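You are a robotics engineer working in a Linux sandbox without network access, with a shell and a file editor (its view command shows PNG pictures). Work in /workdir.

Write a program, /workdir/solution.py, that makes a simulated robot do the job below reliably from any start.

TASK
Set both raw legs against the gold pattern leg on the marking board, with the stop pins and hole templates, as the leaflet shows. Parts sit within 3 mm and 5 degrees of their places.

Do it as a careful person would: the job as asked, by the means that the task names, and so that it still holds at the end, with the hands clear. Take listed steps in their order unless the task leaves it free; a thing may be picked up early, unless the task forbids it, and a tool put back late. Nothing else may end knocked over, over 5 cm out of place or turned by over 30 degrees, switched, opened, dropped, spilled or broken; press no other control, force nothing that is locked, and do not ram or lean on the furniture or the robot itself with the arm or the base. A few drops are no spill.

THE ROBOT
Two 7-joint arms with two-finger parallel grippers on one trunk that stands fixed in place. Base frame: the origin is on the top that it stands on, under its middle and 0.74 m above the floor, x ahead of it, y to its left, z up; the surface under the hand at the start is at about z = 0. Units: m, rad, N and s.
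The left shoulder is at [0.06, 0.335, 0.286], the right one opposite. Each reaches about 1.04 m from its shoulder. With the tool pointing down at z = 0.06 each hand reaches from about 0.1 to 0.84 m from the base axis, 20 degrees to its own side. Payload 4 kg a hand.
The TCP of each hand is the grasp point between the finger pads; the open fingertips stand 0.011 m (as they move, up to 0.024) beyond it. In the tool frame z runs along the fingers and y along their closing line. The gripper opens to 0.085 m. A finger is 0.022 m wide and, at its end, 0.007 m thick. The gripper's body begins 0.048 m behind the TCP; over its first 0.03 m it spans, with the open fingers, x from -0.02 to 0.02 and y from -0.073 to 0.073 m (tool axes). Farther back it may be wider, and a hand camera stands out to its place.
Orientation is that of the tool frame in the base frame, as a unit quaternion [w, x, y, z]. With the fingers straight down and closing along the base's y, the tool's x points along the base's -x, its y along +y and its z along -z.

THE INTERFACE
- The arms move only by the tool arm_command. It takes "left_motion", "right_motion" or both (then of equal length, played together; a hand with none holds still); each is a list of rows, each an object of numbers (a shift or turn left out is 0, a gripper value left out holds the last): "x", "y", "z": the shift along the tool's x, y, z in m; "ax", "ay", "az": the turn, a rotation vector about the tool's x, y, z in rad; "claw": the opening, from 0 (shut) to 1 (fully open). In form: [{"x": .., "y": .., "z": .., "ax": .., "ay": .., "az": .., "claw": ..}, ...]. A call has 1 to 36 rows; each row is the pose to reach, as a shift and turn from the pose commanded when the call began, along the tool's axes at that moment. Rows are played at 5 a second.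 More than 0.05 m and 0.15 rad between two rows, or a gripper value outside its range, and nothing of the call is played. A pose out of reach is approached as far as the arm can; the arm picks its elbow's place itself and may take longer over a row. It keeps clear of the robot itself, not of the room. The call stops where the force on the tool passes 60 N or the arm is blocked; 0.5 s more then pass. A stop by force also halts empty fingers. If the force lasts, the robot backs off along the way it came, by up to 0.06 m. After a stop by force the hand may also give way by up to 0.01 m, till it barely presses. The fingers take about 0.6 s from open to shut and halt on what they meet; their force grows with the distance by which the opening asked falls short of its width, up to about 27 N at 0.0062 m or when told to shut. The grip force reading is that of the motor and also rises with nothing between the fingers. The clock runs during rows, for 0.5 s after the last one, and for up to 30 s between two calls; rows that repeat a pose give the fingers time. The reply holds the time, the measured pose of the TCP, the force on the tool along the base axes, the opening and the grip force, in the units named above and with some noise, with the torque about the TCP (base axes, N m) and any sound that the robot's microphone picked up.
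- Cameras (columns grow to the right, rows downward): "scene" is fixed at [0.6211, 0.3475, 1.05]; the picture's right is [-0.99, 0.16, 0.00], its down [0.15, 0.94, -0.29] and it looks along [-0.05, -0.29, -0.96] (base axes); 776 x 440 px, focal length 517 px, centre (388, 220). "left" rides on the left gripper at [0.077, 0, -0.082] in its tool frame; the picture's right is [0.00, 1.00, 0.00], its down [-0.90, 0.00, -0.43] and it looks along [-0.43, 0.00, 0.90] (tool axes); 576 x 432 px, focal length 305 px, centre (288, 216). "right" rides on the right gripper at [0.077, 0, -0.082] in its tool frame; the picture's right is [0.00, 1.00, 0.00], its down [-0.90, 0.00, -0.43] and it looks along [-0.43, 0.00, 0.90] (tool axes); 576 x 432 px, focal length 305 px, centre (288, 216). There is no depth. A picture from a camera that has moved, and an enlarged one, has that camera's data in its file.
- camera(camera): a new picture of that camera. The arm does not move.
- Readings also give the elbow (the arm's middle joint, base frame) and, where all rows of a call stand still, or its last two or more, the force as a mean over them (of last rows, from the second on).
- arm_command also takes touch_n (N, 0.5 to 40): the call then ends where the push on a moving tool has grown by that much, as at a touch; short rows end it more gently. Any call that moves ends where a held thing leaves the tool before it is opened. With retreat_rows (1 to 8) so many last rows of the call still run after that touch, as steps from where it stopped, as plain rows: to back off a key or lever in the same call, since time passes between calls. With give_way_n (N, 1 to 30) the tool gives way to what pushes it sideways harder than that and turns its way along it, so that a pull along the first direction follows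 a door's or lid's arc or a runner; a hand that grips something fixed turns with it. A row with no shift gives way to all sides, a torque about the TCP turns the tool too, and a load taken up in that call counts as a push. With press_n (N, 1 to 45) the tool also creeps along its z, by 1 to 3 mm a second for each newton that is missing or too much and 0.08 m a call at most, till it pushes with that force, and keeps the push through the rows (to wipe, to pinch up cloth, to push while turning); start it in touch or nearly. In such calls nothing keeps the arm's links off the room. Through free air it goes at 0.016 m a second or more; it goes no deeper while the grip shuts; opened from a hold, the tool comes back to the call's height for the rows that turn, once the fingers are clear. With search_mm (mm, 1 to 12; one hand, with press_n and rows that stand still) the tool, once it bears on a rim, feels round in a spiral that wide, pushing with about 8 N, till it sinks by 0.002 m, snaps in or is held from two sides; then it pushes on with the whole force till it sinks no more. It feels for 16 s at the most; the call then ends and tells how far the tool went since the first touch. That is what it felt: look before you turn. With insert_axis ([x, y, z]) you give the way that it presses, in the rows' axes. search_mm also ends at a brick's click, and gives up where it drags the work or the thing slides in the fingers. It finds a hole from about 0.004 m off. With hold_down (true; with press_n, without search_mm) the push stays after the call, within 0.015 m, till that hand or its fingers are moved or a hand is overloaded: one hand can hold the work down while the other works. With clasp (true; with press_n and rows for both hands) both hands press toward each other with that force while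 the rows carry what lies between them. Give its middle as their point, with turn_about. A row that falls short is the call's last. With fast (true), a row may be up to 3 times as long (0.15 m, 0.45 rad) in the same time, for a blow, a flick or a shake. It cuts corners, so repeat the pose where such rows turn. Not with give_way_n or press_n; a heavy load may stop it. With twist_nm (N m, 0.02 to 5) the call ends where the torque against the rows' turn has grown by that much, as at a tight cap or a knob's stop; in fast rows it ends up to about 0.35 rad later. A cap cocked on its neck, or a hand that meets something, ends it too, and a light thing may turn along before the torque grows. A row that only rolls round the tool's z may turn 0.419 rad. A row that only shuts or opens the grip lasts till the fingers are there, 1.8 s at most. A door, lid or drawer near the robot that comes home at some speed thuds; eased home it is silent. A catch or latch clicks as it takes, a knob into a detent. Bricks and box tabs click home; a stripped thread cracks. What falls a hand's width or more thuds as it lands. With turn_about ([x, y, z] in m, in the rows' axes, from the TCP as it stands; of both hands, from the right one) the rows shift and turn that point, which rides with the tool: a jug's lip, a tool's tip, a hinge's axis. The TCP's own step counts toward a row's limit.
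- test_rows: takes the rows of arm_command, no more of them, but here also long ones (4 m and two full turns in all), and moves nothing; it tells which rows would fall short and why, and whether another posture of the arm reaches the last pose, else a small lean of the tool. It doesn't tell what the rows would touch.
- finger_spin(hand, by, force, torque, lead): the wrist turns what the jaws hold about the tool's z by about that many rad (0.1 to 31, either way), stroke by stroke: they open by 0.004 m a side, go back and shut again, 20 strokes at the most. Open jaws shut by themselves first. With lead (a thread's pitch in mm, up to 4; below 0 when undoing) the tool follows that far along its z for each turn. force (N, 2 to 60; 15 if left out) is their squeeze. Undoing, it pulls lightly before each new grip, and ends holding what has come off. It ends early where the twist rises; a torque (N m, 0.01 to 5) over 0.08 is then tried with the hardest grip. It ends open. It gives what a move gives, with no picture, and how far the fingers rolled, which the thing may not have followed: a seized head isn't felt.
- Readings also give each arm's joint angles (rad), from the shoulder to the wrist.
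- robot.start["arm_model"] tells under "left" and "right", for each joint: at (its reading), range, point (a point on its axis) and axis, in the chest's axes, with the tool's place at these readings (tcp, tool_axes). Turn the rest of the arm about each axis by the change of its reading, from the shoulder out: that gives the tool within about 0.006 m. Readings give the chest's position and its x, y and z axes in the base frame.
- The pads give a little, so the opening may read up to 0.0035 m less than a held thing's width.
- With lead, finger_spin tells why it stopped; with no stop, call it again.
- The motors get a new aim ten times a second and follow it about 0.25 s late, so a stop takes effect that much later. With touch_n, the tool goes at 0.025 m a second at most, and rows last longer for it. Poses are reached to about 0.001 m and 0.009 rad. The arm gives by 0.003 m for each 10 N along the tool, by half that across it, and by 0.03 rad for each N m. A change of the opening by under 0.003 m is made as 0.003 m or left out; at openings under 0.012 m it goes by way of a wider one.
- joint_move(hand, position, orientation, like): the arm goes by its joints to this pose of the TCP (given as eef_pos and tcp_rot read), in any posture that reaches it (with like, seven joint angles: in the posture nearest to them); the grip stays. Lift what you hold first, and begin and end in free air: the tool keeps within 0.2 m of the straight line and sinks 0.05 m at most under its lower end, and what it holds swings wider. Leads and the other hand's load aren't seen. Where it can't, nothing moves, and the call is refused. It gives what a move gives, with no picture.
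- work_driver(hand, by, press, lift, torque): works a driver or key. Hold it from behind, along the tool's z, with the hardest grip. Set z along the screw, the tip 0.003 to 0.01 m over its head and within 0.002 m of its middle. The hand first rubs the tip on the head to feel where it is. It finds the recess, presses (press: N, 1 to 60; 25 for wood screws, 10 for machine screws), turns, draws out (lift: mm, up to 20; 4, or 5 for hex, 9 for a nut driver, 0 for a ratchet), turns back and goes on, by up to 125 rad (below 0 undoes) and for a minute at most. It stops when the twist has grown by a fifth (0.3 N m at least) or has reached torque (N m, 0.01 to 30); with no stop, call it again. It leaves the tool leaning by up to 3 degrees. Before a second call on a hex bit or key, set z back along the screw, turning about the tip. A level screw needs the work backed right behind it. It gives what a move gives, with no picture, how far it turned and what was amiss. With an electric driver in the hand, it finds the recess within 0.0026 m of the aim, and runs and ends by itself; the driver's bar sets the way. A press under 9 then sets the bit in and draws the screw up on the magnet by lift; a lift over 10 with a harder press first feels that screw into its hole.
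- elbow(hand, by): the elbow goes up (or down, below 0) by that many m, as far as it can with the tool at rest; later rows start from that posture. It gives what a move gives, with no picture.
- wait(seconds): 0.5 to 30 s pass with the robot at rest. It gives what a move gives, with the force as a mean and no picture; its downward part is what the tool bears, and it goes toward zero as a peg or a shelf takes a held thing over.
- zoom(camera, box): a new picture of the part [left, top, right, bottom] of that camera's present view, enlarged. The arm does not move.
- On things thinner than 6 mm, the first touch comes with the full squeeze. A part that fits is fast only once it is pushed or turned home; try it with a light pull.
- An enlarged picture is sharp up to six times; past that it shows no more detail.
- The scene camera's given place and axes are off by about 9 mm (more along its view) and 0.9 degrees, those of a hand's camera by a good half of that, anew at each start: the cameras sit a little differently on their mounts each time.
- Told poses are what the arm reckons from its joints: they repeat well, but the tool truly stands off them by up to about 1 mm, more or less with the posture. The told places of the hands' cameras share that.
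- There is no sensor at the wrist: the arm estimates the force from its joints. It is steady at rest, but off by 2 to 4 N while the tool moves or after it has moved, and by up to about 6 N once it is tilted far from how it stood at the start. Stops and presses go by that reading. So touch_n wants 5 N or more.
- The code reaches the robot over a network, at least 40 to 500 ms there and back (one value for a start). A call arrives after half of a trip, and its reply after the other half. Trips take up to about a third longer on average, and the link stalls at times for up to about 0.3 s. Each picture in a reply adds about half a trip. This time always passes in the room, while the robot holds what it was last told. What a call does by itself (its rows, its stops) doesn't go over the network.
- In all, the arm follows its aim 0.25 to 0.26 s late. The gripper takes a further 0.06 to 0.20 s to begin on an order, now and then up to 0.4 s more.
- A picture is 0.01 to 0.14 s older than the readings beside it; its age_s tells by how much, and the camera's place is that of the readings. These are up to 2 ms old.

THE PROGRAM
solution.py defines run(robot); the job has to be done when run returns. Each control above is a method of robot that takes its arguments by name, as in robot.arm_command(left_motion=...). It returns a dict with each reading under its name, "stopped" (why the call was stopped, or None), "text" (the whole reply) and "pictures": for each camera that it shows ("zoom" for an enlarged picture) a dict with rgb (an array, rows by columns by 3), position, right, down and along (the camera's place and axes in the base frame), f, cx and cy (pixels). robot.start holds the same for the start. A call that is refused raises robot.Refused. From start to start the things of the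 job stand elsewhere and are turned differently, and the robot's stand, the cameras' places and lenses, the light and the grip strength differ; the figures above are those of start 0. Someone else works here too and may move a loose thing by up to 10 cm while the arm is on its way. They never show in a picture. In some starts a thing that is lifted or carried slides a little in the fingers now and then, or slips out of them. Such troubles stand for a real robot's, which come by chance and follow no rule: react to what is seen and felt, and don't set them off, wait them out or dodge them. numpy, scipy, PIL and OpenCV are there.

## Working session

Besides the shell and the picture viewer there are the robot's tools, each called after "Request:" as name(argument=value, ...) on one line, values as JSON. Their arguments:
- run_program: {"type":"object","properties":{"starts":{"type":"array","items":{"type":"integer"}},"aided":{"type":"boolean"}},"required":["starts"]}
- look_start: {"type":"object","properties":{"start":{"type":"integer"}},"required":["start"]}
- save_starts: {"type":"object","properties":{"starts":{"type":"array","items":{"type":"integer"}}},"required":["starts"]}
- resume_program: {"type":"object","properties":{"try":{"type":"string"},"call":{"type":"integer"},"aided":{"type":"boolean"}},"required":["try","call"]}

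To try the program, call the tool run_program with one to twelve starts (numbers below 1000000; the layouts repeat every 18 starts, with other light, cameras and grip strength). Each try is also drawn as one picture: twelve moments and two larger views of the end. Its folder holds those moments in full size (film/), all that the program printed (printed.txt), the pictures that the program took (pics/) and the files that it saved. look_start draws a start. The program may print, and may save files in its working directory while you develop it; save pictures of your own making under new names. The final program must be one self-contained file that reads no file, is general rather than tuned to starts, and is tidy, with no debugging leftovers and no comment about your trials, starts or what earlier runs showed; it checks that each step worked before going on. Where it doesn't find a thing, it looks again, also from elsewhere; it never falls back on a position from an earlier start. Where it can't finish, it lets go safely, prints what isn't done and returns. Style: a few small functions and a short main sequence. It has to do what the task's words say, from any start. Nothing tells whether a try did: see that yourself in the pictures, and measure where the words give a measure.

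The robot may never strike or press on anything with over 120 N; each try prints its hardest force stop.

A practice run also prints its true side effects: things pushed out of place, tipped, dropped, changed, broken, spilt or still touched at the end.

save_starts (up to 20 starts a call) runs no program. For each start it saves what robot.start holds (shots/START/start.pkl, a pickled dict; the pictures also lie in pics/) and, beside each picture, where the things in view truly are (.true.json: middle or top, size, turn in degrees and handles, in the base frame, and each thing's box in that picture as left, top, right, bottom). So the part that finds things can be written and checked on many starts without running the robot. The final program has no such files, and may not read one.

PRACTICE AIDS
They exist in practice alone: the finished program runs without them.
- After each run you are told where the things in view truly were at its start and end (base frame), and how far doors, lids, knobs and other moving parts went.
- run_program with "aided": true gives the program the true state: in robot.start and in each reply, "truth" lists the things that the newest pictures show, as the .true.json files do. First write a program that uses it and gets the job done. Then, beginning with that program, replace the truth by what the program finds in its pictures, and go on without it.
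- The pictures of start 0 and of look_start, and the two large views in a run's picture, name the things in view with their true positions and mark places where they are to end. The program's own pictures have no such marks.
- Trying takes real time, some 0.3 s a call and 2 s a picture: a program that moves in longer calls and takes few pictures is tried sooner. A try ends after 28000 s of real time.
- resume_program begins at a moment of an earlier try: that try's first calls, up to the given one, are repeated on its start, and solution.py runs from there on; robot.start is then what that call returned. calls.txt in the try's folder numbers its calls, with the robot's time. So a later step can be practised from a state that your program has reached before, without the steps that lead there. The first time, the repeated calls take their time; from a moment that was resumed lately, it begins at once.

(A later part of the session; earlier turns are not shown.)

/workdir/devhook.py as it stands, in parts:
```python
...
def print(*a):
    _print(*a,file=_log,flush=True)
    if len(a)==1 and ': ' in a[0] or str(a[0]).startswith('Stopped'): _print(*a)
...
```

```bash
cd /workdir; awk 'NR>392{printf "%s:%.1f:%s ", $1,$2-p,substr($4,1,3)} {p=$2} NR>392&&NR%18==0{print ""}' runs/036_start147/calls.txt; echo; python3 - <<'EOF'
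import cv2,numpy as np
d='runs/036_start147/pics/'
n=['244_right','252_right','258_right','264_right','268_right','283_right','289_right','297_right','317_left','330_left','345_left','356_left']
ims=[cv2.putText(cv2.resize(cv2.imread(d+x+'.png'),(440,330)),x,(5,20),0,0.6,(0,255,255),2) for x in n]
cv2.imwrite('v/a.png',np.vstack([np.hstack(ims[i:i+4]) for i in (0,4,8)]))
EOF
```

```text
393:2.4:arm 394:2.4:arm 395:2.5:arm 396:0.3:cam 
397:0.4:zoo 398:2.6:arm 399:0.3:cam 400:0.5:zoo 401:2.2:arm 402:2.0:arm 403:1.9:arm 404:2.6:arm 405:3.4:arm 406:1.6:elb 407:3.2:arm 408:1.9:elb 409:3.0:arm 410:2.7:elb 411:1.4:arm 412:3.3:arm 413:3.2:arm 414:1.9:arm 
415:1.8:arm 416:2.0:arm 417:2.1:arm 418:2.0:arm 419:2.0:arm 420:2.0:joi 421:1.7:joi 422:1.7:joi 423:1.8:joi 424:0.3:cam 425:0.5:zoo 426:1.0:zoo 427:4.1:joi 428:4.1:joi 429:3.7:joi 430:2.5:joi 431:0.3:cam 432:0.5:zoo 
433:5.0:joi 434:0.3:cam 435:1.7:arm 436:2.9:arm 437:2.6:arm 438:2.6:arm 439:2.7:arm 440:0.3:cam 441:0.5:zoo 442:2.6:arm 443:0.3:cam 444:0.4:zoo 445:2.8:arm 446:1.9:arm 447:2.6:arm 448:3.5:arm 449:3.4:arm 450:0.4:cam 
451:0.4:zoo 452:2.4:arm 453:0.3:cam 454:0.5:zoo 455:2.5:arm 456:1.6:arm 457:3.0:arm 458:0.3:cam 459:0.5:zoo 460:3.2:arm 461:2.0:arm 462:2.0:arm 463:0.3:cam 464:0.4:zoo 465:3.5:arm 466:2.4:arm 467:0.3:cam 468:0.6:zoo 
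469:2.2:arm 470:2.8:arm 471:2.7:arm 472:0.3:cam 473:0.5:zoo 474:2.6:arm 475:0.3:cam 476:0.5:zoo 477:2.2:arm 478:2.0:arm 479:1.8:arm 480:2.8:arm 481:3.7:arm 482:3.3:arm 483:0.3:cam 484:0.5:zoo 485:2.5:arm 486:0.3:cam 
487:0.5:zoo 488:2.3:arm 489:1.4:arm 490:3.5:arm 491:0.3:cam 492:0.4:zoo 493:2.6:arm 494:2.1:arm 495:2.0:arm 496:0.3:cam 497:0.4:zoo 498:3.7:arm 499:2.8:arm 500:2.6:arm 501:2.5:joi 502:2.1:joi 503:1.8:joi 504:1.8:joi 
505:1.7:joi 506:3.7:joi 507:2.3:joi 508:2.7:joi 509:2.4:joi 510:2.4:joi 511:0.4:cam 512:3.2:joi 513:2.3:joi 514:3.5:joi 515:2.7:joi 516:2.7:joi 517:1.4:arm 518:2.6:joi 519:2.8:arm 520:2.8:arm 521:2.8:arm 522:2.8:arm 
523:2.7:arm 524:2.6:arm 525:2.6:arm 526:2.6:arm 527:2.6:arm 528:2.6:arm 529:2.7:arm 530:2.4:elb 531:0.3:cam 532:0.5:zoo 533:2.4:arm 534:0.3:cam 535:0.5:zoo 536:2.8:arm 537:1.8:arm 538:2.6:arm 539:3.5:arm 540:3.4:arm 
541:1.5:elb 542:0.3:cam 543:0.4:zoo 544:2.7:arm 545:0.3:cam 546:0.5:zoo 547:2.2:arm 548:1.5:arm 549:3.2:arm 550:0.3:cam 551:0.5:zoo 552:2.1:arm 553:2.1:arm 554:1.4:elb 555:2.0:arm 556:0.4:cam 557:0.4:zoo 558:3.2:arm 
559:2.3:arm 560:2.5:arm 561:0.3:cam 562:3.4:joi 563:2.4:joi 564:1.8:joi 565:2.5:joi 566:1.7:joi 567:1.9:joi 568:2.1:joi 569:2.3:joi 570:2.1:joi 571:2.5:joi 572:1.9:arm 573:2.0:joi 574:2.6:arm 575:2.6:arm 576:2.4:arm 
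577:2.4:arm 578:0.3:cam 579:0.5:zoo 580:2.4:arm 581:0.3:cam 582:0.5:zoo 583:2.2:arm 584:2.0:arm 585:1.6:arm 586:2.6:arm 587:4.8:arm 588:1.5:elb 589:3.8:arm 590:1.4:elb 591:3.9:arm 592:3.8:arm 593:0.3:cam 594:0.6:zoo 
595:2.6:arm 596:0.3:cam 597:0.5:zoo 598:2.4:arm 599:1.4:arm 600:3.5:arm 601:0.3:cam 602:0.5:zoo 603:2.4:arm 604:2.0:arm 605:2.0:arm 606:0.3:cam 607:0.5:zoo 608:3.6:arm 609:2.7:arm 610:2.2:joi 611:2.6:joi 612:0.3:cam 
613:1.8:arm 614:2.7:arm 615:2.6:arm 616:2.4:arm 617:2.5:arm 618:1.6:elb 619:2.4:arm 620:0.3:cam 621:0.5:zoo 622:2.4:arm 623:0.3:cam 624:0.5:zoo 625:2.2:arm 626:2.0:arm 627:1.8:arm 628:2.7:arm 629:3.8:arm 630:3.4:arm 
631:0.3:cam 632:0.5:zoo 633:2.5:arm 634:0.3:cam 635:0.4:zoo 636:2.3:arm 637:1.4:arm 638:3.0:arm 639:0.3:cam 640:0.5:zoo 641:2.5:arm 642:2.1:arm 643:2.0:arm 644:0.3:cam 645:0.4:zoo 646:3.7:arm 647:2.6:arm 648:2.4:arm 
649:0.4:cam 650:0.4:zoo 651:1.1:zoo 652:1.1:zoo 653:1.0:zoo 654:0.9:zoo 655:1.0:zoo 656:1.1:zoo 657:3.1:joi 658:2.0:joi 659:2.7:joi 660:2.3:joi 661:2.3:joi 662:4.3:joi 
```

View /workdir/v/a.png

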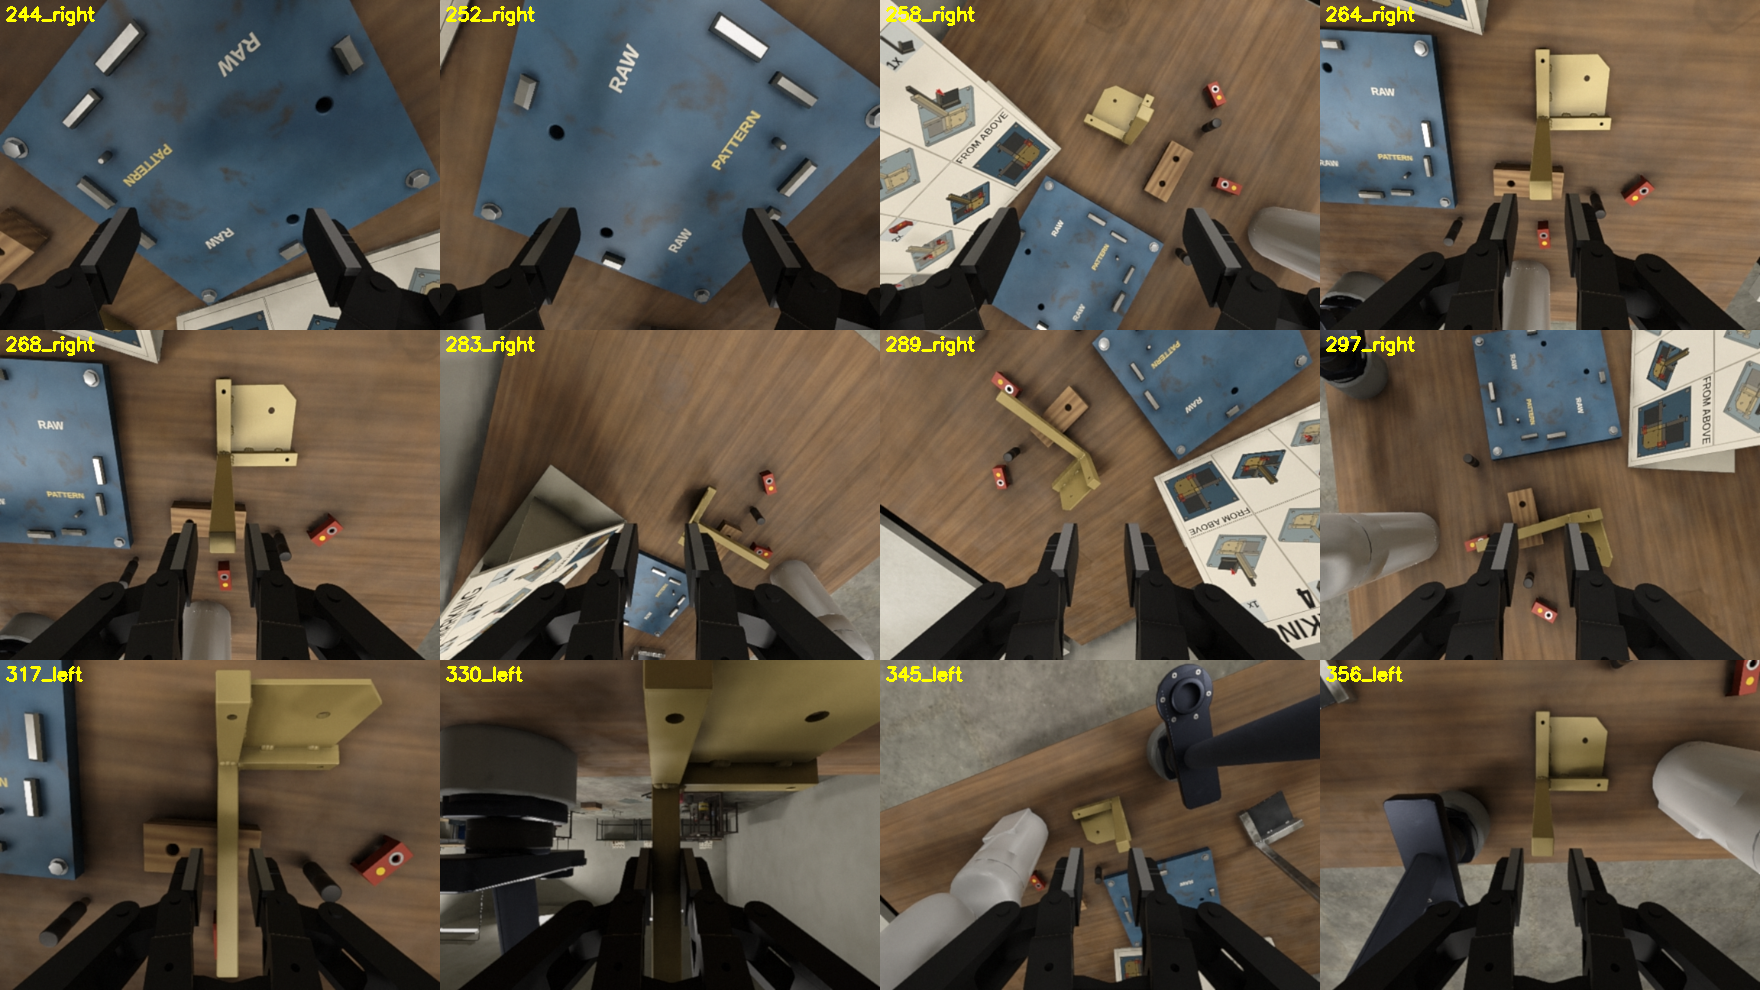

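```bash
cd /workdir; cat > solution.py <<'EOF'
def run(robot):
    print(robot.start["text"])
    print("stopped:", robot.start.get("stopped"))
EOF
```

```text
(no output)
```

Request:
resume_program(try="036_start147", call=409, aided=true)

```text
start 147: the program ran to its end; ended at 800 s after 0 calls; force stops 0; side effects: mk raw1 is still touched; picture: runs/038_start147/film.png
truly, at the start (base frame, m): gold pattern leg middle [0.411, -0.384, 0.089], turned -86.0 degrees; raw leg middle [0.199, 0.15, 0.089], turned 107.0 degrees; hole template middle [0.177, -0.359, 0.011], turned 99.0 degrees; raw leg middle [0.385, 0.37, 0.089], turned 24.0 degrees; stop pin middle [0.259, -0.432, 0.028], turned -59.0 degrees; hole template middle [0.273, -0.494, 0.011], turned 52.0 degrees; leaflet middle [0.61, -0.087, 0.133], turned -103.0 degrees; pin block middle [0.28, -0.33, 0.011], turned -90.0 degrees
truly, at the end (base frame, m): gold pattern leg middle [0.3, -0.141, 0.105], turned -180.0 degrees; raw leg middle [0.3, -0.043, 0.105], turned 90.0 degrees; hole template middle [0.177, -0.359, 0.011], turned 99.0 degrees; raw leg middle [0.401, -0.144, 0.129], turned -90.0 degrees; stop pin middle [0.259, -0.432, 0.028], turned -59.0 degrees; hole template middle [0.273, -0.494, 0.011], turned 52.0 degrees; leaflet middle [0.61, -0.087, 0.133], turned -103.0 degrees; pin block middle [0.268, -0.33, 0.011], turned -88.0 degrees
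time: 800.2
left_eef_pos: [0.3763, -0.1051, 0.2142]
left_tcp_rot: [0.0, 0.992, -0.003, -0.127]
left_force: [0.4, 0.0, -6.6]
left_mean force: [0.22, 0.02, -6.37]
left_moment: [0.25, -0.16, -0.15]
left_finger_gap: 0.0161
left_grasp_force: 19.6
left_joint angles: [0.499, 0.867, -0.789, 1.073, 0.346, 1.508, -1.152]
left_elbow: [0.343, 0.184, 0.5611]
right_eef_pos: [0.0599, -0.6399, 0.4358]
right_tcp_rot: [0.0, 0.709, -0.705, -0.001]
right_force: [0.1, 0.4, -0.3]
right_mean force: [0.12, 0.44, -0.36]
right_moment: [-0.11, 0.26, -0.11]
right_finger_gap: 0.0256
right_grasp_force: 0.1
right_joint angles: [-1.473, -0.007, 0.103, 1.454, 0.0, 1.696, 0.009]
right_elbow: [0.054, -0.3279, 0.707]
left joints allow a turn about the tool's z of: [4.712, -2.269]
chest position: [0.0001, 0.0001, 0.2857]
chest axes: [[1.0, 0.0, -0.0001], [0.0, 1.0, 0.0], [0.0001, 0.0, 1.0]]
stopped: None
```

```bash
cd /workdir; cp final_036.py solution.py; cmp solution.py runs/036_start148/solution.py && echo "final restored"
```

```text
final restored
```

```bash
cd /workdir; cmp solution.py runs/036_start148/solution.py && echo "identical to the tested file"; python3 -c "import solution; print(solution.run.__doc__)"; grep -n -E "truth|open\(|pickle|imread|imwrite|devhook" solution.py; awk 'length>120' solution.py | wc -l; for s in runs/036_start*; do echo "$s slips=$(grep -c slipped $s/printed.txt) other=$(grep -v slipped $s/printed.txt | grep -c .)"; done
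```

```text
identical to the tested file
Find the board and the parts, seat the parts in the leaflet's order, and take the hands away.
0
runs/036_start129 slips=1 other=0
runs/036_start138 slips=1 other=0
runs/036_start139 slips=1 other=1
runs/036_start140 slips=4 other=0
runs/036_start141 slips=0 other=0
runs/036_start142 slips=0 other=0
runs/036_start143 slips=0 other=0
runs/036_start144 slips=0 other=1
runs/036_start145 slips=0 other=0
runs/036_start146 slips=0 other=0
runs/036_start147 slips=1 other=1
runs/036_start148 slips=2 other=0
```

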